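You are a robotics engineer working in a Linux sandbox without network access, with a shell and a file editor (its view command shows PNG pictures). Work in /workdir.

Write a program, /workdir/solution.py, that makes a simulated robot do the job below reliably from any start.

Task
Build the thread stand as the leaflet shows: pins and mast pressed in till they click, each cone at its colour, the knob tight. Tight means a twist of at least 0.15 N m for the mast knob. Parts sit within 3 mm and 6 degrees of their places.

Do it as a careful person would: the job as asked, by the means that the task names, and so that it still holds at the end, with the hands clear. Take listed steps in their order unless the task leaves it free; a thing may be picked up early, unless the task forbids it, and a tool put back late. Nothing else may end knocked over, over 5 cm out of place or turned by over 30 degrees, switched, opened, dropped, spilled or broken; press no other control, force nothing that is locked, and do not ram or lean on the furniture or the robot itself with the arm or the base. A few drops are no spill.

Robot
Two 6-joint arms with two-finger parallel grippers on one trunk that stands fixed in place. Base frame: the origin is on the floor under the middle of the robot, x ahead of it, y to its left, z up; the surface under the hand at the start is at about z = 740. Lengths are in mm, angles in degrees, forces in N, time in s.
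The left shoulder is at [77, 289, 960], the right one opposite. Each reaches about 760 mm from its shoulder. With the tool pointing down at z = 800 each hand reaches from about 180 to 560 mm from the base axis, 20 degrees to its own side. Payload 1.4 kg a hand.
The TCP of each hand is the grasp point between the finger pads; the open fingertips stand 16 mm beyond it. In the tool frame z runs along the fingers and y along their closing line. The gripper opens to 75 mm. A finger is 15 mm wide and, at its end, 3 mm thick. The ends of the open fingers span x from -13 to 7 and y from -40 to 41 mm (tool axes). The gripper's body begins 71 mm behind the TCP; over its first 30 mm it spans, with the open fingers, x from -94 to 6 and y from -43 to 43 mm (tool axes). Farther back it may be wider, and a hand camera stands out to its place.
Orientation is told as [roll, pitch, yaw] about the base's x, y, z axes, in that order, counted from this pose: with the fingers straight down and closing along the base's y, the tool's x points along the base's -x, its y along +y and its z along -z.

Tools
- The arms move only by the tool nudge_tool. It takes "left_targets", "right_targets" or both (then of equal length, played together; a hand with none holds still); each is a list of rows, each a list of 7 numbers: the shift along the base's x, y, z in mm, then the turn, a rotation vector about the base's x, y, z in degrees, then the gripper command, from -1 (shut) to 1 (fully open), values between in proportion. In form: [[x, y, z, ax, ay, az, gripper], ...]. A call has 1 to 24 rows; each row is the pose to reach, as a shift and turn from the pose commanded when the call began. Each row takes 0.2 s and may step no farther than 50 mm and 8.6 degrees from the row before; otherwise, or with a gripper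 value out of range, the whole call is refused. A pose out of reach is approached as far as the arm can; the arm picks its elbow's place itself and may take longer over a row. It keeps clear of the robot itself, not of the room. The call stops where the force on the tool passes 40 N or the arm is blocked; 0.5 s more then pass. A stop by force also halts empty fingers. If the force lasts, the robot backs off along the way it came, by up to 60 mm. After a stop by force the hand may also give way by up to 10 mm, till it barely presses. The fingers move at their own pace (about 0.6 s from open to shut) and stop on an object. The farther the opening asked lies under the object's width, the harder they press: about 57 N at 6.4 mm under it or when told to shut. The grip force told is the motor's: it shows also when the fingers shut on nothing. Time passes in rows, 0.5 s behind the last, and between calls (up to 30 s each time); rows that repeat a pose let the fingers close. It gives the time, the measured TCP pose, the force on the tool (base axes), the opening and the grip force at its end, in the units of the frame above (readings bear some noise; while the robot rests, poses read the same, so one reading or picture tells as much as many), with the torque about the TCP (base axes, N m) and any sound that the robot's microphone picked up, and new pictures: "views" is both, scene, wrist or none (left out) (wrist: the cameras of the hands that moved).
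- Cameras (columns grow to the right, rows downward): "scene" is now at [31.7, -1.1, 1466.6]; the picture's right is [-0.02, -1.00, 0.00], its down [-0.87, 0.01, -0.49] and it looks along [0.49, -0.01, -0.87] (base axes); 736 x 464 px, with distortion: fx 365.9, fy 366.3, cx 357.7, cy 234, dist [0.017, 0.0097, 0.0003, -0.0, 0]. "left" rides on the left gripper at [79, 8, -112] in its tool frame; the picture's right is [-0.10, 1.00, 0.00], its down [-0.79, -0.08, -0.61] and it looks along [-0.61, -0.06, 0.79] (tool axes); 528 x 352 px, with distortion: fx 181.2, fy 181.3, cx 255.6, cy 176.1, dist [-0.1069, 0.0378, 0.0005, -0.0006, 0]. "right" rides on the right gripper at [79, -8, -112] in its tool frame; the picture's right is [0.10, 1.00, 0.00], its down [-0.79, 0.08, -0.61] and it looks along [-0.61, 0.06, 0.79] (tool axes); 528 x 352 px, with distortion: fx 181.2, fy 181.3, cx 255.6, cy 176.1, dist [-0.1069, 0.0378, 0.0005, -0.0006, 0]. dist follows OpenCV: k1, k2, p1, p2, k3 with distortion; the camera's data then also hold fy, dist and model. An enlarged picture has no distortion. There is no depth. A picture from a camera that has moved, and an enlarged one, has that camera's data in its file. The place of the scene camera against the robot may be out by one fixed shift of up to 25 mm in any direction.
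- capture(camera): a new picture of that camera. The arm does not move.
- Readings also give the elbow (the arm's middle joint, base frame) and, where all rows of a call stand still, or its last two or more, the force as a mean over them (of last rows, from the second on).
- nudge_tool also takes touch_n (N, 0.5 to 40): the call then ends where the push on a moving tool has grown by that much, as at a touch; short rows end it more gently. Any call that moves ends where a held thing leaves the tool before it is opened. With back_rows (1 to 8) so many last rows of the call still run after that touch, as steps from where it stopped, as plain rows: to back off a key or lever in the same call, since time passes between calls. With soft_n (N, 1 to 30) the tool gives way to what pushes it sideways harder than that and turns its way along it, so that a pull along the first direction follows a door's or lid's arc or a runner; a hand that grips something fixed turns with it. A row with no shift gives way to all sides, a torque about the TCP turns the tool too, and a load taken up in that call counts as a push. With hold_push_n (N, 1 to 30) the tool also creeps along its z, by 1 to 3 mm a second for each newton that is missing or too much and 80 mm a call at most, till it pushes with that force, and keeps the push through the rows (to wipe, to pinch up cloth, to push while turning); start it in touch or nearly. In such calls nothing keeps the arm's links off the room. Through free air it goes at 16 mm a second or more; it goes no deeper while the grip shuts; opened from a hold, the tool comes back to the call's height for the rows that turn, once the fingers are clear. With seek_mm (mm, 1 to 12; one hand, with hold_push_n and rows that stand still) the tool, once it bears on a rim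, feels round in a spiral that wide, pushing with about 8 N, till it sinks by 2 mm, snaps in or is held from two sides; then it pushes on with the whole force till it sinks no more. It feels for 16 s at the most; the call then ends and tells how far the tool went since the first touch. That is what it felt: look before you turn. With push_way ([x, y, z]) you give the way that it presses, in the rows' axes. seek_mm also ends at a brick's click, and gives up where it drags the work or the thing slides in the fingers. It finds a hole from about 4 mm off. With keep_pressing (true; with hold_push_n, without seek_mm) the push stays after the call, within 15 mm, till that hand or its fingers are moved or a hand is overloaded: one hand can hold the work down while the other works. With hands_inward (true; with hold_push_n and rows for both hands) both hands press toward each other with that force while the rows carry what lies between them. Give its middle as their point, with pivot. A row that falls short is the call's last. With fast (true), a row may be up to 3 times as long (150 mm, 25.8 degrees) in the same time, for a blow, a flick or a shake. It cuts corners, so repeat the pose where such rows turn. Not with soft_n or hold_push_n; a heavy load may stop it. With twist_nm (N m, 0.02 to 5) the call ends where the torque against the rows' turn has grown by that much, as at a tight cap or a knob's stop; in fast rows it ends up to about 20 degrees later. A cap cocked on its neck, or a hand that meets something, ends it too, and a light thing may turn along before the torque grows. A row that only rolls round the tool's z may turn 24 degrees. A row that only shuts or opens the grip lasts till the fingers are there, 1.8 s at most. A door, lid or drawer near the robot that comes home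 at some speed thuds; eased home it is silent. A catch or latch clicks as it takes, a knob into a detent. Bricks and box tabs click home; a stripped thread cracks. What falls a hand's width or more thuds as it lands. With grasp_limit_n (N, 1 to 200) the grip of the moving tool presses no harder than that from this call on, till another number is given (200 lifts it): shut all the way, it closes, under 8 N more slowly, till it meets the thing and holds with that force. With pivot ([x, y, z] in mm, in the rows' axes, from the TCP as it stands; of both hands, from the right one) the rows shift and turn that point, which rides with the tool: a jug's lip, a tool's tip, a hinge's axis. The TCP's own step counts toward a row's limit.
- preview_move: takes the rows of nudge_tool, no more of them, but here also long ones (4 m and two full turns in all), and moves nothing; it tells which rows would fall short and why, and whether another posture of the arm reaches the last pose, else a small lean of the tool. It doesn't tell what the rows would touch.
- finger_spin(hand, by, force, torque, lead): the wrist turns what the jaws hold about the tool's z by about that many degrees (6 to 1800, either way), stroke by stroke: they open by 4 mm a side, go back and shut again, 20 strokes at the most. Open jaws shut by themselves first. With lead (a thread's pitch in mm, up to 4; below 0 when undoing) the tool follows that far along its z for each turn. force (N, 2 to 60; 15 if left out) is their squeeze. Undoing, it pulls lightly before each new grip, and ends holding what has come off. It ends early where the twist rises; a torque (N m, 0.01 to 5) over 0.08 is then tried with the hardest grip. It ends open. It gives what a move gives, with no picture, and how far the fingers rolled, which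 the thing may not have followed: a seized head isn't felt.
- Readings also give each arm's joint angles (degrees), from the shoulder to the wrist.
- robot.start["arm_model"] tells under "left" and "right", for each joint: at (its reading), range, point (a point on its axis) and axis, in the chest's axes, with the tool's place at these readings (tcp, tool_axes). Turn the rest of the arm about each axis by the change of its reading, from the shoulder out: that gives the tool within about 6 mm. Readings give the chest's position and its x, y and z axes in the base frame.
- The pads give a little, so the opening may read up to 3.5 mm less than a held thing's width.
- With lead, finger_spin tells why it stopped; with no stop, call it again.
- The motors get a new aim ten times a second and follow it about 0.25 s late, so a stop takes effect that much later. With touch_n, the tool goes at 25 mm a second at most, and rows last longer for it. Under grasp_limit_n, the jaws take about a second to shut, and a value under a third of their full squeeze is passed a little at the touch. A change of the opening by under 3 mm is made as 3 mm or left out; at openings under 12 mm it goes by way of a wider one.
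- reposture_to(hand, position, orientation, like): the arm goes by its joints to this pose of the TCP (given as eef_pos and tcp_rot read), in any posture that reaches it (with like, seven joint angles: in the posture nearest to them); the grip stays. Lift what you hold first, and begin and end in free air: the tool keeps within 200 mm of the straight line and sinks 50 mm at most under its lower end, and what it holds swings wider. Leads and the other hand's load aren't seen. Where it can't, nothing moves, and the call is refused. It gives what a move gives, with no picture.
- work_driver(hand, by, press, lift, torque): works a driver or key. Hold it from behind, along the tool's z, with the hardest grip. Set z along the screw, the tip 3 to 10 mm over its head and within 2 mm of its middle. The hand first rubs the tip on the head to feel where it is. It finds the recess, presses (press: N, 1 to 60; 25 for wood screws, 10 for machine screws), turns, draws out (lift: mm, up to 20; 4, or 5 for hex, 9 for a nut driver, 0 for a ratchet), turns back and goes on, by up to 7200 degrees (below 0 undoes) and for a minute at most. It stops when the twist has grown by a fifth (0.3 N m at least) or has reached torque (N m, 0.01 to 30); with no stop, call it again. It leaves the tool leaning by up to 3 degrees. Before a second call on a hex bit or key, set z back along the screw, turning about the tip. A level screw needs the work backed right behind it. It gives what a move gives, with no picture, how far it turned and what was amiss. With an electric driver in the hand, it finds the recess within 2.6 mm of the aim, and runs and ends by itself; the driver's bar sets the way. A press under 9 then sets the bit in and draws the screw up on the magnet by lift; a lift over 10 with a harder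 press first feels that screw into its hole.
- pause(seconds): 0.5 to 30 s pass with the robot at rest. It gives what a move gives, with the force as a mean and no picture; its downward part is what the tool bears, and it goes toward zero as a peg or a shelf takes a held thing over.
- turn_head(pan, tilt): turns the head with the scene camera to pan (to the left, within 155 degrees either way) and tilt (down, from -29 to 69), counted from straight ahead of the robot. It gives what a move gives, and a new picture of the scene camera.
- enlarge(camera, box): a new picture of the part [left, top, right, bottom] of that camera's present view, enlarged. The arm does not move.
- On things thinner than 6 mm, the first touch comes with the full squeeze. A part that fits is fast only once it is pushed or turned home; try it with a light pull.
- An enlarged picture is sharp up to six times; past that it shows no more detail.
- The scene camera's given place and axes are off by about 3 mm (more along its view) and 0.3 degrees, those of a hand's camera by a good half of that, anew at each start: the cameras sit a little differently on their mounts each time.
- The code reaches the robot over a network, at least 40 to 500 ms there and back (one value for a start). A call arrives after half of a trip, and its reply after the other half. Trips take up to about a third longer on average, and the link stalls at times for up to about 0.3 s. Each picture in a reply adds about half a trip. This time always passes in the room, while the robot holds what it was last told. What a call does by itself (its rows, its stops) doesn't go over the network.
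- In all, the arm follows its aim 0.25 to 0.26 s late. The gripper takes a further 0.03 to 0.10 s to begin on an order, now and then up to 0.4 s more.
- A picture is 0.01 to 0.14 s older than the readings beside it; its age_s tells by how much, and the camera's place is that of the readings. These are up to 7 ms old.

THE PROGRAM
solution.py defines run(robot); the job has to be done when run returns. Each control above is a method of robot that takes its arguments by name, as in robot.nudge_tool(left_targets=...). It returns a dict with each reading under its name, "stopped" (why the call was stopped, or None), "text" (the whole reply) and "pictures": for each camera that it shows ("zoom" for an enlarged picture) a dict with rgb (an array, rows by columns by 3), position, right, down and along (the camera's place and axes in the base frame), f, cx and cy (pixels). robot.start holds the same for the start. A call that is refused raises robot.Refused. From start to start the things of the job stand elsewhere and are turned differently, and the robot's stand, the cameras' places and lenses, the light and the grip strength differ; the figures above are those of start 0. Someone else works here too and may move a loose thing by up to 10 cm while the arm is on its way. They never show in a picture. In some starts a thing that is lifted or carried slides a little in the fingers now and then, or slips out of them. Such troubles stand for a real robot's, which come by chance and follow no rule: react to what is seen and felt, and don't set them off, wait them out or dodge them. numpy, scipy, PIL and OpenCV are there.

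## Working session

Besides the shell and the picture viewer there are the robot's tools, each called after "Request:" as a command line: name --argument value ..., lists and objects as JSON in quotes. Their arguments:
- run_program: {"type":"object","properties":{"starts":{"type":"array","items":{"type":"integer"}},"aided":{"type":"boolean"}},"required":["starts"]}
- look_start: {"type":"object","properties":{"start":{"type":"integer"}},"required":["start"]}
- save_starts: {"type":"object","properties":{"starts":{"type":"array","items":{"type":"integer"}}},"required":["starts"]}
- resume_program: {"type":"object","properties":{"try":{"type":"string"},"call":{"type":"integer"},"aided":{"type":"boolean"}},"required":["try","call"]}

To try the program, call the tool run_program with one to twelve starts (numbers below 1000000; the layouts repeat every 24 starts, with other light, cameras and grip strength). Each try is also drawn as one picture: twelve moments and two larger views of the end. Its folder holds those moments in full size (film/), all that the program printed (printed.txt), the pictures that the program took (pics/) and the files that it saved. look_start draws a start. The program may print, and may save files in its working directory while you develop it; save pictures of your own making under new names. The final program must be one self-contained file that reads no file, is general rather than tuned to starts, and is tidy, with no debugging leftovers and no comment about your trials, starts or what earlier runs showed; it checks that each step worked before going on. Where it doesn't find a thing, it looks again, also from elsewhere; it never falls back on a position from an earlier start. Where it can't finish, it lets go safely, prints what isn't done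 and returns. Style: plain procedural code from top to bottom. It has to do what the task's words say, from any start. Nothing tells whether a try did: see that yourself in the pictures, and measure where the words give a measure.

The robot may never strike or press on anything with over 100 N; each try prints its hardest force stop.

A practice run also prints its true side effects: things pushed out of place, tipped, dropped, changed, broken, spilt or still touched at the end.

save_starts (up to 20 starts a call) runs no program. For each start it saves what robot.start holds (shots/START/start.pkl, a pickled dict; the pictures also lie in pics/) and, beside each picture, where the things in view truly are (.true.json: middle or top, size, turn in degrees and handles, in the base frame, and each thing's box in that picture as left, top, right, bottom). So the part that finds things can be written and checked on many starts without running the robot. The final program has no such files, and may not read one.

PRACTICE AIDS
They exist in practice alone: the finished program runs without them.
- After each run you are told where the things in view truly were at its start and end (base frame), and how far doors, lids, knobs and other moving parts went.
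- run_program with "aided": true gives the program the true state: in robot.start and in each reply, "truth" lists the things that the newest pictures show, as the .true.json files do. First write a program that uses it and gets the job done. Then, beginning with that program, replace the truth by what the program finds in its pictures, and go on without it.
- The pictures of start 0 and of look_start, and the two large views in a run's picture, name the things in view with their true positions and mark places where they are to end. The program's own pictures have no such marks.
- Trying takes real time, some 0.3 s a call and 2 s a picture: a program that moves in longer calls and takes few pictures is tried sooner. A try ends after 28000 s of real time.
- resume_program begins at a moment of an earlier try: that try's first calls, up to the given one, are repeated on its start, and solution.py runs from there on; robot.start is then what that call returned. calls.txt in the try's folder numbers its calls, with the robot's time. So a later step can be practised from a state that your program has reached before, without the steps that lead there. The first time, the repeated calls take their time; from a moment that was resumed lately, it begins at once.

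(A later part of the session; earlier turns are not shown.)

View /tmp/a.png

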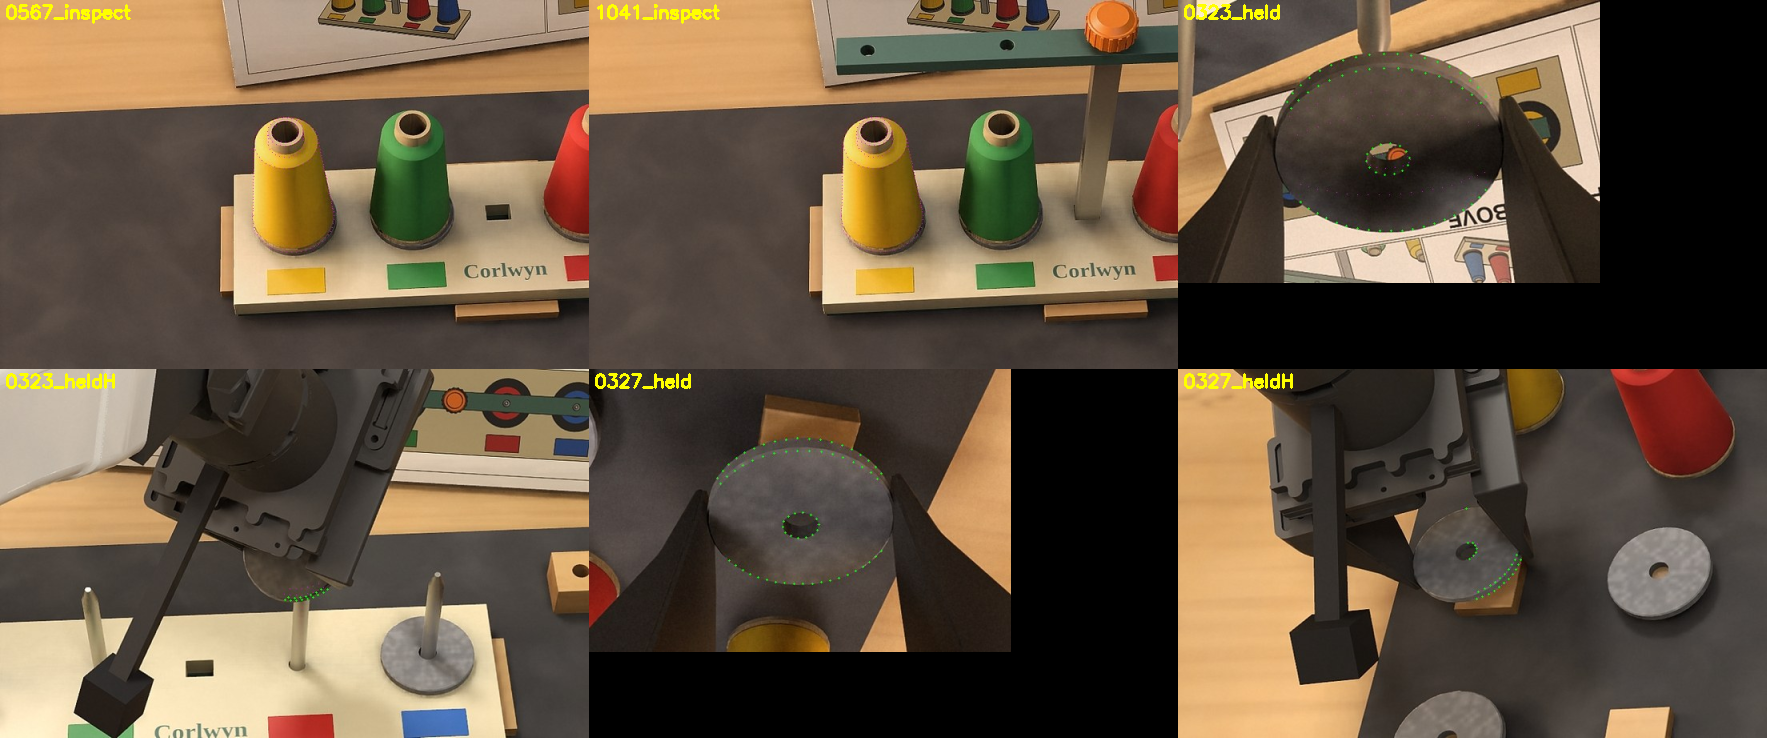

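```bash
cd /workdir/dev; wc -l src/*.py; cat src/10_head.py src/20_arms.py
```

```text
    96 src/05_dev.py
   112 src/10_head.py
   208 src/20_arms.py
   166 src/30_cameras.py
   242 src/40_shapes.py
   194 src/50_base.py
   355 src/60_parts.py
   166 src/70_plan.py
   434 src/80_handling.py
    97 src/85_survey.py
   178 src/88_knob.py
   165 src/90_job.py
  2413 total
"""Builds the thread stand of the leaflet with two soft arms.

Everything is measured in pictures.  The head camera finds the base and the parts; the hand cameras
find the base again and so tell where the hands truly are, which the motors' readings do not.
Lengths are in mm, angles in degrees.
"""
import contextlib
import functools
import itertools

import cv2
import numpy as np
from scipy.linalg import block_diag
from scipy.ndimage import gaussian_filter1d

UP = np.array([0., 0., 1.])
EYE3 = np.eye(3)
DOWN = np.diag([-1., 1., -1.])
HANDS = ('left', 'right')

# Heights of the table, the mat on it and the top of the stand's base.
TABLE, MAT, DECK = 740., 751., 769.
PIN_HOLES = (122., 52., -52., -122.)

# The state of a run: the robot, its last reading, both arms and all that has been found.
S = {}


class Trouble(Exception):
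    """A step did not work out."""


# ---------------------------------------------------------------- geometry

def turn(vector):
    return cv2.Rodrigues(np.radians(np.asarray(vector, float)))[0]


def turn_of(matrix):
    return np.degrees(cv2.Rodrigues(np.asarray(matrix, float))[0].ravel())


def length(vector):
    return float(np.linalg.norm(vector))


def unit(vector):
    return vector / max(length(vector), 1e-9)


def heading(vector):
    return float(np.degrees(np.arctan2(vector[1], vector[0])))


def wrapped(angle, period=360.):
    return (angle + period / 2) % period - period / 2


def about_z(angle):
    return turn([0, 0, angle])


def leaning(yaw, tilt):
    """The tool pointing down, its tip swung outward by tilt toward the direction yaw."""
    return about_z(yaw) @ turn([0, -tilt, 0]) @ DOWN


def swing(start, end):
    """The shortest turn that brings one direction onto another."""
    axis = np.cross(start, end)
    return turn(unit(axis) * np.degrees(np.arctan2(length(axis), start @ end)))


def compose(a, b):
    """A pose is a place and three axes; both may be stacks of many."""
    return a[0] + (a[1] @ np.asarray(b[0], float)[..., None])[..., 0], a[1] @ b[1]


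def inverse(a):
    back = np.swapaxes(a[1], -1, -2)
    return -(back @ a[0][..., None])[..., 0], back


def stacked(poses):
    return np.array([pose[0] for pose in poses]), np.array([pose[1] for pose in poses])


def raised(pose, height):
    return pose[0] + height * UP, pose[1]


def shifted(pose, shift):
    return pose[0] + shift, pose[1]


def between(a, b, share):
    return a[0] + share * (b[0] - a[0]), turn(share * turn_of(b[1] @ a[1].T)) @ a[1]


def difference(a, b):
    """The shift and the turn that lead from pose b to pose a."""
    return np.r_[a[0] - b[0], turn_of(a[1] @ b[1].T)]


def displaced(pose, step):
    return pose[0] + step[:3], turn(step[3:]) @ pose[1]


def jacobian(function, x, step=1e-3):
    value = function(x)
    return value, np.stack([(function(x + step * e) - value) / step for e in np.eye(len(x))], -1)


# ---------------------------------------------------------------- the arms

UPPER_ARM, FOREARM, FOREARM_BEND, WRIST = 264., 252.24, 13.76, 74.
TCP_FROM_WRIST = np.array([44., 0., 166.3])
JOINT_LOW = np.array([-140., -80., 2., -88., 2., -118.])
JOINT_HIGH = np.array([140., 115., 175., 88., 178., 118.])
JOINT_PLAY = np.array([.05, .27, .12, .52, .52, .55])

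# Spread of the errors of a reading: six joint offsets, a shift, the camera's mount (shift and turn)
# and a remainder (shift and turn) that holds only near the present posture.
ERROR_SPREAD = np.array([.6, .6, .6, 3, 3, 3, 15, 15, 15, .4, .4, .4, .3, .3, .3, .7, .7, .7, .17, .17, .17])

# What play in the joints or a load can add to that remainder.
SLACK = np.r_[np.zeros(15), 3, 3, 3, .8, .8, .8]


def side_of(hand):
    return 1. if hand == 'right' else -1.


def other(hand):
    return 'left' if hand == 'right' else 'right'


def shoulder(hand):
    return S[hand]['shoulder']


def joints(hand, pose):
    """The joint angles for a read pose, and how far the arm is stretched between shoulder and wrist."""
    side = side_of(hand)
    x, y, z = np.moveaxis(pose[0] - pose[1] @ TCP_FROM_WRIST - shoulder(hand), -1, 0)
    azimuth = np.arctan2(y, x)
    ahead, left, up = np.moveaxis(pose[1], (-2, -1), (0, 1))
    outward = np.cos(azimuth) * ahead + np.sin(azimuth) * left
    across = np.cos(azimuth) * left - np.sin(azimuth) * ahead
    sway = -np.arcsin(np.clip(across[2], -1, 1))
    pitch = np.arctan2(outward[2], up[2]) % (2 * np.pi)
    roll = np.arctan2(across[0], across[1])
    out, high = np.hypot(x, y) - 20 - WRIST * np.sin(pitch), z - WRIST * np.cos(pitch)
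    stretch = np.hypot(out, high)
    bend = np.arccos(np.clip((stretch ** 2 - UPPER_ARM ** 2 - FOREARM ** 2) / (2 * UPPER_ARM * FOREARM), -1, 1))
    lift = np.arctan2(out, high) - np.arctan2(FOREARM * np.sin(bend), UPPER_ARM + FOREARM * np.cos(bend))
    elbow = bend + np.radians(FOREARM_BEND)
    angles = [side * azimuth, lift, elbow, pitch - lift - elbow, np.pi / 2 + side * sway, side * roll]
    return np.degrees(np.stack(angles, -1)), stretch


def forward(hand, angles):
    side = side_of(hand)
    slopes = np.radians([angles[1], angles[1] + angles[2] - FOREARM_BEND, angles[1:4].sum()])
    links = np.array([UPPER_ARM, FOREARM, WRIST])
    plane = about_z(side * angles[0])
    axes = plane @ turn([0, angles[1:4].sum(), 0]) @ turn([side * (angles[4] - 90), 0, 0]) @ about_z(side * angles[5])
    wrist = shoulder(hand) + plane @ [20 + links @ np.sin(slopes), 0, links @ np.cos(slopes)]
    return wrist + axes @ TCP_FROM_WRIST, axes


def true_of(hand, read, errors=None):
    """Where the tool truly is at a read pose."""
    e = S[hand]['errors'] if errors is None else errors
    place, axes = forward(hand, joints(hand, read)[0] + e[:6])
    return displaced((place + e[6:9] + axes @ e[9:12], axes @ turn(e[12:15])), e[15:])


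def joints_for(hand, true):
    """The joint readings at which the tool truly has a pose, and the arm's stretch there."""
    e = S[hand]['errors']
    place, axes = displaced(true, -e[15:])
    axes = axes @ turn(-e[12:15])
    angles, stretch = joints(hand, (place - e[6:9] - axes @ e[9:12], axes))
    return angles - e[:6], stretch


def reach_margin(hand, true):
    """What is left to the arm's limits at a pose, in mm of stretch or thirds of a degree."""
    angles, stretch = joints_for(hand, true)
    angular = 3 * np.minimum(angles - JOINT_LOW, JOINT_HIGH - angles).min(-1)
    return np.minimum(np.minimum(512 - stretch, stretch - 170), angular)


def reading(hand):
    roll, pitch, yaw = S['reading'][hand + '_tcp_rot']
    axes = about_z(yaw) @ turn([0, pitch, 0]) @ turn([roll, 0, 0]) @ DOWN
    return np.array(S['reading'][hand + '_eef_pos'], float), axes


def tool(hand):
    return true_of(hand, reading(hand))


def opening(hand):
    return float(S['reading'][hand + '_gripper_width'])


def start_arms():
    for hand in HANDS:
        start = S['robot'].start
        picture = start['pictures'][hand]
        read = reading(hand)
        axis = np.array(start['chest position'], float) + start['arm_model'][hand]['point'][0]
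        S[hand] = dict(
            shoulder=np.array([axis[0], axis[1], start['chest position'][2]]), command=read, grip=1., holds=None,
            lost=False, errors=np.zeros(21), doubt=np.diag(ERROR_SPREAD ** 2), checked_at=None, lens=picture,
            mount=compose(inverse(read), camera_pose(picture)))


def read_angles(hand):
    return joints(hand, reading(hand))[0]


def send(hand, reads, grips=None, views='none', **options):
    """Plays read poses, 24 rows to a call, till something stops the hand; returns the last reply."""
    arm = S[hand]
    grips = [arm['grip']] * len(reads) if grips is None else grips
    for first in range(0, len(reads), 24):
        last = min(first + 24, len(reads)) - 1
        rows = [[float(v) for v in (*difference(reads[k], arm['command']), grips[k])] for k in range(first, last + 1)]
        S['reading'] = reply = S['robot'].nudge_tool(**{hand + '_targets': rows}, views=views, **options)
        S['heard'] += reply['text'].partition('heard:')[2].partition('\n')[0]
        arm['command'], arm['grip'] = reads[last], grips[last]
        if reply['stopped'] or 'out of reach' in reply['text']:
            arm['command'] = reading(hand)
            arm['lost'] = arm['lost'] or 'left the tool' in (reply['stopped'] or '')
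            break
    return reply


def rows_to(start, end, shift=48., angle=8.3):
    step = difference(end, start)
    count = int(np.ceil(max(length(step[:3]) / shift, length(step[3:]) / angle, 1e-6)))
    return [between(start, end, (k + 1) / count) for k in range(count)]


def drive(hand, postures, rest=1, **options):
    """Commands one set of joint angles after the other, and repeats the last."""
    reads = [S[hand]['command']]
    for angles in postures:
        reads += rows_to(reads[-1], forward(hand, angles))
    return send(hand, reads[1:] + reads[-1:] * rest, **options)


def move(hand, *poses, shift=38., **options):
    """Moves through true poses, with a little more for the joints' friction; returns why it stopped."""
    path = [tool(hand)]
    for pose in poses:
        path += rows_to(path[-1], pose, shift, 7.)
    angles = joints_for(hand, stacked(path))[0]
    return drive(hand, angles[1:] + JOINT_PLAY * np.clip(np.diff(angles, axis=0) / .1, -1, 1), **options)['stopped']


def anchor(hand):
    """In free air the command cannot lie farther off than the joints' friction allows; returns the rest, taken as sag."""
    angles = read_angles(hand)
    lead = joints(hand, S[hand]['command'])[0] - angles
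    allowed = np.clip(lead, -JOINT_PLAY, JOINT_PLAY)
    S[hand]['command'] = forward(hand, angles + allowed)
    return lead - allowed


def is_hindered():
    """Whether the last move fell short of a pose out of reach, or had the forearm leaning on something."""
    return any(words in S['reading']['text'] for words in ('out of reach', 'leant on'))


def miss_of(hand, goal, point):
    """The way from a point of the tool to where a pose would have it."""
    return compose(goal, (point, EYE3))[0] - compose(tool(hand), (point, EYE3))[0]


def joint_slopes(hand, angles, point):
    """How a point of the tool moves with each joint, in mm a degree."""
    return jacobian(lambda a: compose(forward(hand, a), (point, EYE3))[0], angles)[1]


def settle(hand, goal, within=1., point=(0, 0, 0), along=UP, tries=12):
    """Creeps up to a true pose till a point of the tool is near a line through its place, or the tool touches.

    The wrist's joints stick too much for small steps, so these are left to the first three.
    Where the arm stays behind by more than it can sag, something is in its way and the push is taken back.
    """
    behind = np.zeros(6)
    for attempt in range(tries):
        behind += anchor(hand)
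        angles, miss = read_angles(hand), miss_of(hand, goal, point)
        slopes = joint_slopes(hand, angles, point)
        if length(slopes @ behind) > 18:
            note('say', 'WOUND UP', behind, slopes @ behind)  #DEV
            drive(hand, [angles - behind], rest=2)
            anchor(hand)
            break
        askew = length(difference(goal, tool(hand))[3:]) > 1.2 + attempt / 10
        if length(miss - miss[2] * along) < within + attempt / 15 and abs(miss[2]) < 1.5 + attempt / 10 and not askew:
            break
        way = joints_for(hand, goal)[0] - angles if askew else np.r_[.8 * np.linalg.solve(slopes[:, :3], miss), 0, 0, 0]
        target = angles + way + JOINT_PLAY * np.clip(way / .1, -1, 1)
        if drive(hand, [target], rest=2, touch_n=10)['stopped'] or is_hindered():
            break
    note('settle', hand, attempt, miss - miss[2] * along, miss[2], difference(goal, tool(hand))[3:])  #DEV


def grip_for(width):
    return float(np.clip(width / 37.5 - 1, -1, 1))


def set_opening(hand, width, **options):
    return send(hand, [S[hand]['command']] * 2, [grip_for(width)] * 2, **options)
```

```bash
cd /workdir/dev; cat src/05_dev.py src/30_cameras.py src/40_shapes.py
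```

```text
import pickle, time
import numpy as np, cv2
np.set_printoptions(precision=1, suppress=True, linewidth=220)
LOGF = []
def log(*a):
    if not LOGF: LOGF.append(open('log.txt', 'w'))
    t = S.get('reading', {}).get('time', 0)
    print(f'[{S.get("calls",0)} {t:.0f}s]', *[round(float(x), 2) if isinstance(x, (float, np.floating)) else x for x in a], file=LOGF[0], flush=True)
def dump(name, view, *edge_sets):
    im = np.ascontiguousarray(view['rgb'][:, :, ::-1])
    for k, e in enumerate(edge_sets):
        if len(e):
            for p in project(view, e[:, :3]): cv2.circle(im, tuple(np.round(np.clip(p,-999,9999)).astype(int)), 1 if k else 0, [(255, 0, 255), (0, 255, 0), (0, 0, 255)][k % 3], -1)
    cv2.imwrite(f'{S.get("calls",0):04d}_{name}.jpg', im, [1, 88])
def drawn(thing, view, pose=None):
    t = thing if pose is None else dict(thing, pose=pose)
    e = placed(outline(t, view['pose'][0], 3), t['pose']); return e[visible(view, e, [thing])]
def pack(v):
    if v is None: return None
    if 'jpg' not in v: v['jpg'] = cv2.imencode('.jpg', v['rgb'], [1, 96])[1]
    if 'blocked' in v and 'png' not in v: v['png'] = cv2.imencode('.png', v['blocked'])[1]
    return {k: x for k, x in v.items() if k not in ('image', 'hsv', 'even', 'rgb', 'blocked')}
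def unpack(v):
    if v is None: return None
    v = dict(v); v['rgb'] = cv2.imdecode(v['jpg'], 1); v['image'] = cv2.GaussianBlur(v['rgb'].astype(np.float32) / 255, (0, 0), .6)
    v['blocked'] = cv2.imdecode(v['png'], 0) if 'png' in v else hand_mask(v) if v.get('camera') in HANDS and not isinstance(S[v['camera']]['holds'], int) else np.zeros(v['rgb'].shape[:2], np.uint8)
    return v
def keep(name, view, **more):
    ix = lambda t: next((i for i, p in enumerate(S['parts']) if p is t), None)
    light = lambda t: {k: (pack(x) if k == 'view' else x) for k, x in t.items()}
    st = {k: S[k] for k in S if k not in ('robot', 'truth', 'second')}
    st['fixed'] = [light(t) for t in S['fixed']]; st['parts'] = [light(t) for t in S['parts']]; st['head'] = pack(S['head'])
    st['reading'] = {k: x for k, x in S['reading'].items() if k not in ('pictures', 'arm_model')}
    for h in HANDS: st[h] = dict(S[h], holds=ix(S[h]['holds']), lens=pack(S[h]['lens']))
    if 'thing' in more: more['thing'] = ix(more['thing'])
    if 'second' in more: more['second'] = pack(more['second'])
    pickle.dump(dict(S=st, view=pack(view), **more), open(f'{S.get("calls",0):04d}_{name}.pkl', 'wb'))
def restore(data, robot=None):
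    d = pickle.load(open(data, 'rb')) if isinstance(data, str) else pickle.loads(data); S.clear(); S.update(d['S']); S['head'] = unpack(S['head'])
    for t in S['fixed']:
        if t['kind'] == 'plate': t.update(kind='chest', pose=((shoulder('left') + shoulder('right')) / 2 - [32, 0, 180], EYE3))
    for t in S['fixed'] + S['parts']:
        t['view'] = unpack(t.get('view'))
        for k, x in dict(last_seen=None, missed_at=None, handled=False, home=False, done=False, failures=[], hunts=0, placings=0, bumped=False).items(): t.setdefault(k, x)
    for h in HANDS: S[h]['lens'] = unpack(S[h]['lens']); S[h]['holds'] = None if S[h]['holds'] is None else S['parts'][S[h]['holds']]
    S['second'] = unpack(d.get('second'))
    if robot is not None: S['robot'] = Spy(robot)
    return unpack(d['view']), (S['parts'][d['thing']] if d.get('thing') is not None else None)
def note(what, *a):
    if what in ('settle', 'travel', 'say'): log(what, *a)
    if what == 'locate':
        view, edges, spread, x, share, count = a
        log('locate', view['camera'], 'WIDE' if spread > 1 else '', x, share, count)
    if what == 'located' and not a[0]['located']: log('locate FAILED'); dump('nolocate', a[0], marks_in(a[0]))
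    if what == 'before':
        name, thing, views = a; S['was'] = thing['pose']
        keep(name, views[0], thing=thing, **({'second': views[1]} if name == 'held' and len(views) > 1 else {}))
    if what == 'after':
        name, thing, views, share, hand = a; t = inverse(tool(hand)) if name == 'held' else (np.zeros(3), EYE3)
        log(name, tint_of(thing), difference(compose(t, thing['pose']), compose(t, S['was'])), share, 'ev', evidence(views[0], thing), 'w', opening(hand))
        for k, view in enumerate(views[:1 + (name == 'held')]): dump(name + 'H' * k, view, drawn(thing, view, S['was']), drawn(thing, view))
    if what == 'state': state(*a)
    if what == 'look':
        hand, thing = a
        if thing['kind'] in STEEL: p = held_pose(hand); v = close_up(hand, p[0], 30); dump('gauge', v, drawn(thing, v, p))
    if what == 'press':
        hand, force, goal, give = a; r = S['reading']; q = read_angles(hand)
        state(hand, f'press {force}', goal)
        _, J = jacobian(lambda x: difference(forward(hand, x), forward(hand, q)), q)
        tau = np.degrees(J[:3].T @ r[hand + '_force']) / 1000 + J[3:].T @ r[hand + '_ft_torque']
        log('   lead', joints(hand, S[hand]['command'])[0] - q, 'tau', tau, 'off', q - joints_for(hand, goal)[0])
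    if what == 'plan':
        m = a[0]; h = m['hand']
        one = lambda t: f"tilt {np.degrees(np.arccos(-t[1][2,2])):.0f} margin {reach_margin(h,t):.0f} J {joints_for(h,t)[0].round()}"
        log('==== PLAN', tint_of(m['thing']), h, m['cost'], 'from', (m['thing']['pose'][0] - S['base'][0]).round(), 'up' if is_upright(m['thing']) else 'LYING', 'to', (m['place'][0] - S['base'][0]).round(), 'last' if m['last'] else 'VIA', 'grip', compose(inverse(m['thing']['pose']), m['take'])[0], one(m['take']), '>', one(m['give']), f'cpu {time.process_time():.0f}')
    if what == 'found':
        thing, view, score = a; log('found', tint_of(thing), score, *([(thing['pose'][0] - S['base'][0]).round(), thing['pose'][1][:, 2]] if thing['pose'] else []))
    if what == 'view':
        name, view, things = a; dump(name, view, *[np.vstack([drawn(t, view) for t in things if t['pose'] is not None] + [np.zeros((0, 12))])]); keep(name, view)
class Spy:
    def __init__(s, robot): s.r = robot; s.start = robot.start; s.Refused = robot.Refused
    def __getattr__(s, name):
        def call(**kw):
            S['calls'] = S.get('calls', 0) + 1
            r = getattr(s.r, name)(**kw)
            if name == 'nudge_tool':
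                with open('trace.pkl', 'ab') as f: pickle.dump((S['calls'], kw, {k: x for k, x in r.items() if k not in ('pictures', 'text', 'truth')}, {h: (S[h]['command'], S[h]['shoulder']) for h in HANDS}), f)
            if 'truth' in r: S['truth'] = r['truth']
            known = ('time', 'left_', 'right_', 'chest', 'head', 'left joints', 'right joints')
            extra = [l for l in r['text'].split('\n') if not l.startswith(known)]
            if name != 'enlarge' and (extra or r['stopped']): log('  SAYS', name, r['stopped'], '|', ' | '.join(l for l in extra if not r['stopped'] or r['stopped'] not in l))
            return r
        return call
def state(hand, tag='', goal=None):
    r = S['reading']; t = tool(hand)
    log(tag, hand, 'at', t[0], 'miss' if goal else '', difference(t, goal) if goal else '', 'F', r[hand + '_force'], 'T', r[hand + '_ft_torque'], 'w', r[hand + '_gripper_width'], 'g', r[hand + '_grip_force'])

# ---------------------------------------------------------------- cameras and edges

GREY = np.array([.33, .34, .33])


def camera_pose(picture):
    axes = np.stack([picture['right'], picture['down'], picture['along']], 1)
    u, _, v = np.linalg.svd(axes)
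    return np.array(picture['position'], float), u @ v


def project(view, points, pose=None):
    place, axes = view['pose'] if pose is None else pose
    local = (np.asarray(points, float) - place) @ axes
    depth = np.maximum(local[..., 2], 1.)
    x, y = local[..., 0] / depth, local[..., 1] / depth
    if 'dist' in view:
        r2 = np.minimum(x * x + y * y, 4.)
        k = 1 + r2 * (view['dist'][0] + r2 * view['dist'][1])
        x, y = k * x, k * y
    return np.stack([view['f'] * x + view['cx'], view.get('fy', view['f']) * y + view['cy']], -1)


def in_view(view, points, border=4):
    height, width = view['rgb'].shape[:2]
    pixels = project(view, points)
    ray = np.asarray(points, float) - view['pose'][0]
    ahead = ray @ view['pose'][1][:, 2] > .4 * np.linalg.norm(ray, axis=-1)
    return ahead & (pixels >= border).all(-1) & (pixels <= [width - 1 - border, height - 1 - border]).all(-1)


def on_level(view, pixels, height):
    """The points at a height that pixels of an undistorted view show."""
    pixels = np.asarray(pixels, float)
    local = np.concatenate([(pixels - [view['cx'], view['cy']]) / view['f'], np.ones(pixels.shape[:-1] + (1,))], -1)
    rays = local @ view['pose'][1].T
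    return view['pose'][0] + rays * ((height - view['pose'][0][2]) / np.minimum(rays[..., 2], -.02))[..., None]


def view_of(picture, camera):
    """A picture with its camera's true pose, as far as that is known."""
    view = dict(picture, camera=camera, cx=picture['cx'] - .5, cy=picture['cy'] - .5,
                image=cv2.GaussianBlur(picture['rgb'].astype(np.float32) / 255, (0, 0), .6))
    if camera == 'scene':
        view['pose'] = displaced(camera_pose(picture), S['head_error'])
    else:
        view['pose'] = compose(tool(camera), S[camera]['mount'])
    view['blocked'] = hand_mask(view)
    return view


def lens_of(camera):
    return S['head'] if camera == 'scene' else S[camera]['lens']


def enlarged(camera, box=None):
    """A sharp picture of a box of a camera's view, or of all of it."""
    height, width = lens_of(camera)['rgb'].shape[:2]
    left, top, right, bottom = (0, 0, width - 1, height - 1) if box is None else box
    wide = min(max(right - left, (bottom - top) * width / height, width / 6), width - 1)
    high = wide * (height - 1) / (width - 1)
    x = np.clip((left + right - wide) / 2, 0, width - 1 - wide)
    y = np.clip((top + bottom - high) / 2, 0, height - 1 - high)
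    reply = S['robot'].enlarge(camera=camera, box=[float(v) for v in (x, y, x + wide, y + high)])
    return view_of(reply['pictures']['zoom'], camera)


def close_up(camera, points, margin=10.):
    """A sharp picture that just shows the points, with a margin in mm round them."""
    lens = lens_of(camera)
    pose = displaced(camera_pose(lens), S['head_error']) if camera == 'scene' else compose(tool(camera), S[camera]['mount'])
    points = np.atleast_2d(points)
    pixels = project(lens, points, pose)
    spare = margin * lens['f'] / np.linalg.norm(points - pose[0], axis=1).min()
    return enlarged(camera, np.r_[pixels.min(0) - spare, pixels.max(0) + spare])


# An edge sample is a row: its point, the way out of the shape, the way along the edge, and the colour
# step expected on the way out (zeros: any step).

def line_edge(start, end, outward, spacing, step=(0, 0, 0)):
    start, end = np.asarray(start, float), np.asarray(end, float)
    count = max(2, int(length(end - start) / spacing))
    points = start + ((np.arange(count) + .7) / (count + .4))[:, None] * (end - start)
    return np.c_[points, np.tile(np.r_[outward, unit(end - start), step], (count, 1))]


def box_edges(x0, x1, y0, y1, z, spacing, step=(0, 0, 0)):
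    return np.vstack([line_edge((x0, y0, z), (x1, y0, z), (0, -1, 0), spacing, step),
                      line_edge((x1, y0, z), (x1, y1, z), (1, 0, 0), spacing, step),
                      line_edge((x1, y1, z), (x0, y1, z), (0, 1, 0), spacing, step),
                      line_edge((x0, y1, z), (x0, y0, z), (-1, 0, 0), spacing, step)])


def ring_edge(centre, radius, count, step=(0, 0, 0)):
    angles = (np.arange(count) + .5) * 2 * np.pi / count
    outward = np.c_[np.cos(angles), np.sin(angles), np.zeros(count)]
    return np.c_[centre + radius * outward, outward, np.cross(UP, outward), np.tile(step, (count, 1))]


def placed(edges, pose):
    place, axes = pose
    return np.c_[edges[:, :3] @ axes.T + place, edges[:, 3:6] @ axes.T, edges[:, 6:9] @ axes.T, edges[:, 9:]]


def edge_normals(view, edges, pose=None):
    pixels = project(view, edges[:, :3], pose)
    along = project(view, edges[:, :3] + .05 * edges[:, 6:9], pose) - pixels
    outward = project(view, edges[:, :3] + .05 * edges[:, 3:6], pose) - pixels
    normals = np.c_[along[:, 1], -along[:, 0]] / np.maximum(np.linalg.norm(along, axis=1), 1e-9)[:, None]
    return pixels, normals * np.where((normals * outward).sum(1) < 0, -1, 1)[:, None]


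def find_edges(view, edges, reach, pose=None):
    """Looks across each edge sample, by up to reach pixels: the pixels found, their normals, which were."""
    pixels, normals = edge_normals(view, edges, pose)
    offsets = np.arange(-np.ceil(reach) - 2, np.ceil(reach) + 2.1, .5)
    spots = (pixels[:, None] + offsets[:, None] * normals[:, None]).astype(np.float32)
    colours = cv2.remap(view['image'], spots[..., 0], spots[..., 1], cv2.INTER_LINEAR, borderMode=cv2.BORDER_REPLICATE)
    slopes = 2 * gaussian_filter1d(colours, max(1.6, reach / 5), axis=1, order=1)
    signed = edges[:, 9:].any(1)[:, None]
    strength = np.where(signed, (slopes * edges[:, None, 9:]).sum(2), .6 * np.linalg.norm(slopes, axis=2))
    before, here, after = strength[:, 3:-5], strength[:, 4:-4], strength[:, 5:-3]
    score = np.where((here >= before) & (here > after) & (here > .008), np.sqrt(np.abs(here)), 0)
    best = (score * np.exp(-.5 * (offsets[4:-4] / reach) ** 2)).argmax(1)
    rows = np.arange(len(edges))
    a, b, c = before[rows, best], here[rows, best], after[rows, best]
    offset = offsets[4:-4][best] + np.clip(.25 * (a - c) / np.minimum(a - 2 * b + c, -1e-9), -.5, .5)
    return pixels + offset[:, None] * normals, normals, score[rows, best] > 0


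def fit_edges(scenes, prior, reaches, start=None):
    """Fits numbers with a prior spread (a covariance) to edges in pictures.

    scenes(x) lists (view, edges, camera pose); the reaches are pixels of the sharpest view.  Returns the numbers,
    what the pictures alone tell of them (an information matrix), and the share and the number of the samples
    that lie on an edge.
    """
    stiffness = np.linalg.inv(prior)
    x = np.zeros(len(prior)) if start is None else np.array(start, float)
    told, good = 0 * prior, np.zeros(0, bool)
    for reach in reaches:
        shown = [scene for scene in scenes(x) if len(scene[1])]
        if not shown:
            break
        sizes = [view['f'] / np.linalg.norm(edges[:, :3] - pose[0], axis=1).min() for view, edges, pose in shown]
        found = [find_edges(view, edges, max(1.5, reach * size / max(sizes)), pose)
                 for (view, edges, pose), size in zip(shown, sizes)]
        pixels, normals, seen = (np.concatenate(part) for part in zip(*found))

        def misses(numbers):
            drawn = np.vstack([project(view, edges[:, :3], pose) for view, edges, pose in scenes(numbers)])
            return ((drawn - pixels) * normals).sum(1)

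        miss, slope = jacobian(misses, x)
        scale = max(.35, reach / 4)
        step = np.zeros(len(x))
        for _ in range(6):
            weight = seen / (1 + ((miss + slope @ step) / scale) ** 2) / (2.5 * scale) ** 2
            told = slope.T * weight @ slope
            step = -np.linalg.solve(told + stiffness, slope.T * weight @ miss + stiffness @ x)
        x = x + step
        good = seen & (np.abs(miss + slope @ step) < 1.)
    return x, told, float(good.mean()) if len(good) else 0., int(good.sum())


# ---------------------------------------------------------------- shapes

# A thing is a dict with its kind and its pose: the middle of its foot, and its axes with z along it.
# It is made of pieces, each from one height to another: round with two radii, or square with two half sides.
SHAPES = {
    'pin': (('round', 0, 2.5, 2.8, 4), ('round', 2.5, 74, 4, 4), ('round', 74, 82, 4, 1.5)),
    'disc': (('round', 0, 4.8, 24.8, 24.8),),
    'holder': (('round', 0, 9.5, 12.5, 12.5), ('round', 9.5, 30.2, 12.5, 9.5)),
    'cone': (('round', 0, 75, 24.15, 17.4), ('round', 75, 85, 9.8, 9.5)),
    'mast': (('square', 0, 1.5, 3.7, 5.7), ('square', 1.5, 160.3, 5, 7), ('square', 160.3, 165, 4, 4),
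             ('round', 165, 176.5, 3, 3)),
    'bar': (('square', 0, 8, 9, 138),),
    'knob': (('round', 0, 6, 7, 7), ('round', 6, 16.3, 12.7, 12.7), ('round', 16.3, 19.3, 11.5, 7.9)),
    'base': (('square', 0, 18, 45.5, 158),),
    'rack': (('square', 0, 20.4, 14, 82),),
    'block': (('square', 0, 23, 18, 20),),
    'pedestal': (('round', 0, 7, 20, 20),),
    'cleats': (('square', 0, 10, 54, 166),),
    'mat': (('square', 0, 11, 174, 374),),
    'leaflet': (('square', 0, 302, 1, 212),),
    'chest': (('square', 0, 80, 150, 415),),
    'shoulder': (('round', 0, 160, 75, 75),),
}

# The mouths of the holes in a thing: at which height, how far along y, and their radius.
MOUTHS = {
    'disc': ((0, 0, 4.8), (4.8, 0, 4.8)),
    'holder': ((0, 0, 4.4), (30.2, 0, 4.4)),
    'cone': ((0, 0, 14), (85, 0, 7.2)),
    'bar': tuple((z, y, 3.6) for z in (0, 8) for y in PIN_HOLES),
    'knob': ((0, 0, 3.2),),
}


def distance_to(thing, points):
    """How far points lie outside a thing (inside: below zero)."""
    local = (points - thing['pose'][0]) @ thing['pose'][1]
    x, y, z = np.abs(local[..., 0]), np.abs(local[..., 1]), local[..., 2]
    distance = np.inf
    for form, low, high, a, b in SHAPES[thing['kind']]:
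        if form == 'round':
            across = np.hypot(x, y) - np.interp(z, (low, high), (a, b))
        else:
            across = np.hypot(np.maximum(x - a, 0), np.maximum(y - b, 0)) + np.minimum(np.maximum(x - a, y - b), 0)
        along = np.maximum(low - z, z - high)
        outside = np.hypot(np.maximum(across, 0), np.maximum(along, 0))
        distance = np.minimum(distance, outside + np.minimum(np.maximum(across, along), 0))
    return distance


def height_of(kind):
    return SHAPES[kind][-1][2]


def is_round(kind):
    return SHAPES[kind][0][0] == 'round'


@functools.cache
def hull_points(kind):
    """Points all over the outside of a thing, in its own axes."""
    points = []
    for form, low, high, a, b in SHAPES[kind]:
        for share in np.linspace(0, 1, 2 + int((high - low) / 25)):
            z = low + share * (high - low)
            if form == 'round':
                points += list(ring_edge(z * UP, a + share * (b - a), 16 if a > 5 else 8)[:, :3])
            else:
                points += [(x, y, z) for x in (-a, a) for y in np.linspace(-b, b, 2 + int(b / 10))]
    return np.array(points, float)


@functools.cache
def size_of(kind):
    """The radius of a ball that holds a thing."""
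    return float(np.linalg.norm(hull_points(kind) - height_of(kind) / 2 * UP, axis=1).max())


def hull_of(thing):
    return hull_points(thing['kind']) @ thing['pose'][1].T + thing['pose'][0]


def point_of(thing, height):
    return thing['pose'][0] + thing['pose'][1][:, 2] * height


def middle_of(thing):
    return point_of(thing, height_of(thing['kind']) / 2)


def outline(thing, eye, spacing):
    """The edges of a thing that show from a place, in its own axes."""
    kind, eye = thing['kind'], (eye - thing['pose'][0]) @ thing['pose'][1]
    edges = []
    for form, low, high, a, b in SHAPES[kind]:
        if form == 'square':
            edges += [box_edges(-a, a, -b, b, z, spacing) for z in (low, high)]
            edges += [line_edge((x, y, low), (x, y, high), (x, y, 0), spacing) for x in (-a, a) for y in (-b, b)]
            continue
        edges += [ring_edge(z * UP, radius, 4 + int(6.3 * radius / spacing)) for z, radius in ((low, a), (high, b))
                  if kind in ('cone', 'knob') or z in (0, height_of(kind))]
        facing = (a + (b - a) / (high - low) * (eye[2] - low)) / max(length(eye[:2]), 1e-6)
        for side in (-1, 1) if abs(facing) < 1 else ():
            out = about_z(heading(eye) + side * np.degrees(np.arccos(facing)))[:, 0]
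            edges.append(line_edge(a * out + low * UP, b * out + high * UP, out, spacing))
    edges += [ring_edge(np.array([0, y, z]), radius, 4 + int(6.3 * radius / spacing)) for z, y, radius in MOUTHS.get(kind, ())]
    edges = np.vstack(edges)
    rays = eye - edges[:, :3]
    steps = 2 * size_of(kind) * .65 ** np.arange(12)[:, None] / np.linalg.norm(rays, axis=1)[:, None, None]
    depth = distance_to(dict(kind=kind, pose=(np.zeros(3), EYE3)), edges[:, None, :3] + steps * rays[:, None])
    return edges[depth.min(1) > -.12]


# A finger's sections from its tip back: z, the least x and the thickness (tool axes).
FINGER = np.array([(16, -9, 3), (0, -18, 7), (-20, -30, 14), (-42, -48, 24), (-60, -56, 26)], float)

# A finger's outline as its hand's camera sees it: lines from point to point, and the way out along y.
FINGER_OUTLINE = (((4.8, 3.8, 14.8), (4.8, 7.9, -8.2), 1), ((4.8, 9.5, -13.2), (4.8, 15.8, -28.2), 1),
                  ((4.8, 0, 14.8), (-5.7, 0, 14.8), -1), ((-5.7, 0, 14.8), (-25.3, 0, -10.2), -1))

# Boxes round the gripper's body, the wrist and the hand's camera: from and to along the tool's x, y and z.
HAND_BOXES = (((-94, 6), (-55, 55), (-115, -60)), ((-90, 2), (-48, 48), (-240, -115)),
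              ((0, 105), (-32, 32), (-145, -90)))


def finger_points(width):
    """Points all over the two fingers, in the tool's axes."""
    points = []
    for z in (16, 8, 0, -10, -20, -31, -42, -52, -60):
        low, thick = (np.interp(-z, -FINGER[:, 0], FINGER[:, k]) for k in (1, 2))
        points += [(x, y + width / 2, z) for x in np.linspace(low, 5, 2 + int(-low / 15)) for y in (0, thick)]
    return np.array(points), np.array(points) * [1, -1, 1]


def hand_balls(hand):
    """Balls (x, y, z, radius) in the tool's axes that cover the shut hand, and how each goes along as it opens."""
    lens, axes = S[hand]['mount']
    camera = lens - 11 * axes[:, 2]
    body = [(x, y, -73, 12) for x in (-84, -64, -44, -24, -4) for y in (-42, -14, 14, 42)]
    body += [(-44, 0, -112, 32), (-44, 0, -150, 34), (-44, 0, -185, 45), (-85, 0, -105, 18), (*camera, 19)]
    body += [(x, camera[1], -124, 10) for x in (5, 25, 45, 65)]
    fingers = finger_points(0)
    balls = np.vstack([np.c_[np.vstack(fingers), np.zeros(2 * len(fingers[0]))], body])
    return balls, np.r_[np.repeat([.5, -.5], len(fingers[0])), np.zeros(len(body))]


def forearm_points(hand, poses):
    """Points along the forearm, the wrist and the motor that stands out from it, for a stack of the tool's poses."""
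    first, second, third, fourth = np.radians(joints_for(hand, poses)[0].T[:4])
    pitch = second + third + fourth
    slopes = np.stack([second, second + third - np.radians(FOREARM_BEND), pitch, pitch - np.pi / 2], 1)
    links = [(UPPER_ARM, FOREARM * share, 0, 0) for share in (.4, .6, .8, 1)]
    links = np.array(links + [(UPPER_ARM, FOREARM, WRIST, 0), (UPPER_ARM, FOREARM, WRIST - 10, 55)]).T
    out, azimuth = 20 + np.sin(slopes) @ links, side_of(hand) * first[:, None]
    points = np.stack([out * np.cos(azimuth), out * np.sin(azimuth), np.cos(slopes) @ links], -1)
    return points + shoulder(hand) + S[hand]['errors'][6:9]


def gaps(points, radii, things, far=40.):
    """For each row of balls, the least gap to any of the things, up to far."""
    least = np.full(len(points), float(far))
    low, high = points.min(1) - radii.max() - far, points.max(1) + radii.max() + far
    for thing in things:
        hull = hull_of(thing)
        rows = np.flatnonzero((low < hull.max(0)).all(1) & (high > hull.min(0)).all(1))
        offsets = np.abs(points[rows] - (hull.max(0) + hull.min(0)) / 2) - np.ptp(hull, axis=0) / 2
        row, column = np.nonzero(np.maximum(np.maximum(offsets[..., 0], offsets[..., 1]), offsets[..., 2]) < radii + far)
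        np.minimum.at(least, rows[row], distance_to(thing, points[rows[row], column]) - radii[column])
    return least


def arm_points(hand, poses, widths):
    """The balls of a hand and its forearm in the room, for a stack of poses: their middles and their radii."""
    balls, spread = hand_balls(hand)
    points = balls[:, :3] @ np.swapaxes(poses[1], 1, 2) + poses[0][:, None]
    points += spread[:, None] * (np.reshape(widths, (-1, 1)) * poses[1][:, :, 1])[:, None]
    forearm = forearm_points(hand, poses)
    return np.concatenate([points, forearm], 1), np.r_[balls[:, 3], np.full(forearm.shape[1], 40.)]


def standing_things(without=()):
    held = [S[hand]['holds'] for hand in HANDS]
    return [thing for thing in S['fixed'] + S['parts']
            if thing['pose'] is not None and not any(thing is t for t in (*without, *held))]


def held_pose(hand, tool_pose=None):
    return compose(tool(hand) if tool_pose is None else tool_pose, S[hand]['holds']['in_hand'])


def bulk(hand, poses):
    """The balls of a hand, its forearm and its load, for a stack of poses: their middles and their radii."""
    points, radii = arm_points(hand, poses, max(opening(hand), 37.5 * (S[hand]['grip'] + 1)))
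    held = S[hand]['holds']
    if held is None:
        return points, radii
    load = hull_of(dict(held, pose=held['in_hand'])) @ np.swapaxes(poses[1], 1, 2) + poses[0][:, None]
    return np.concatenate([points, load], 1), np.r_[radii, np.zeros(load.shape[1])]


def hand_mask(view):
    """Marks the pixels that a hand covers: the camera's own, or for the head camera one that holds a thing."""
    mask = np.zeros(view['rgb'].shape[:2], np.uint8)
    for hand in HANDS:
        own = view['camera'] == hand
        if own or (view['camera'] == 'scene' and S[hand]['holds'] is not None):
            eye = S[hand]['mount'] if own else compose(inverse(tool(hand)), view['pose'])
            boxes = [list(itertools.product(*box)) for box in HAND_BOXES[:1 if own else 3]]
            for piece in (*finger_points(opening(hand)), *boxes):
                corners = np.clip(project(view, piece, eye), -9000, 9000)
                cv2.fillConvexPoly(mask, cv2.convexHull(corners.astype(np.int32)), 1)
            mask = cv2.dilate(mask, np.ones((int(4 * view['f'] / length(eye[0])) | 1,) * 2, np.uint8))
    return mask


def hidden(view, points, without=()):
    """Which points other things or a hand hide in a view."""
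    eye = view['pose'][0]
    rays = eye - points
    far = np.linalg.norm(rays, axis=1)
    rays = rays / far[:, None]
    things = [thing for thing in standing_things(without) if thing['kind'] in (*RESTS, 'base')]
    things += [dict(kind=S[hand]['holds']['kind'], pose=held_pose(hand)) for hand in HANDS
               if S[hand]['holds'] is not None and not any(S[hand]['holds'] is t for t in without)]
    covered = np.zeros(len(points), bool)
    for thing in things:
        size = size_of(thing['kind'])
        closest = ((middle_of(thing) - points) * rays).sum(1)
        near = np.linalg.norm(points + closest[:, None] * rays - middle_of(thing), axis=1) < size + 2
        if near.any():
            steps = np.clip(closest[near, None] + np.arange(-size, size + 3, 3.), 4, far[near, None])
            gaps = distance_to(thing, points[near, None] + steps[..., None] * rays[near, None]).min(1)
            covered[near] |= gaps < (-.5 if thing['kind'] in ('base', 'disc') else 1.)
    u, v = np.clip(project(view, points), 0, np.array(view['blocked'].shape[::-1]) - 1).astype(int).T
    return covered | (view['blocked'][v, u] > 0)


def visible(view, edges, without=()):
    keep = in_view(view, edges[:, :3])
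    keep[keep] = ~hidden(view, edges[keep, :3], without)
    return keep
```

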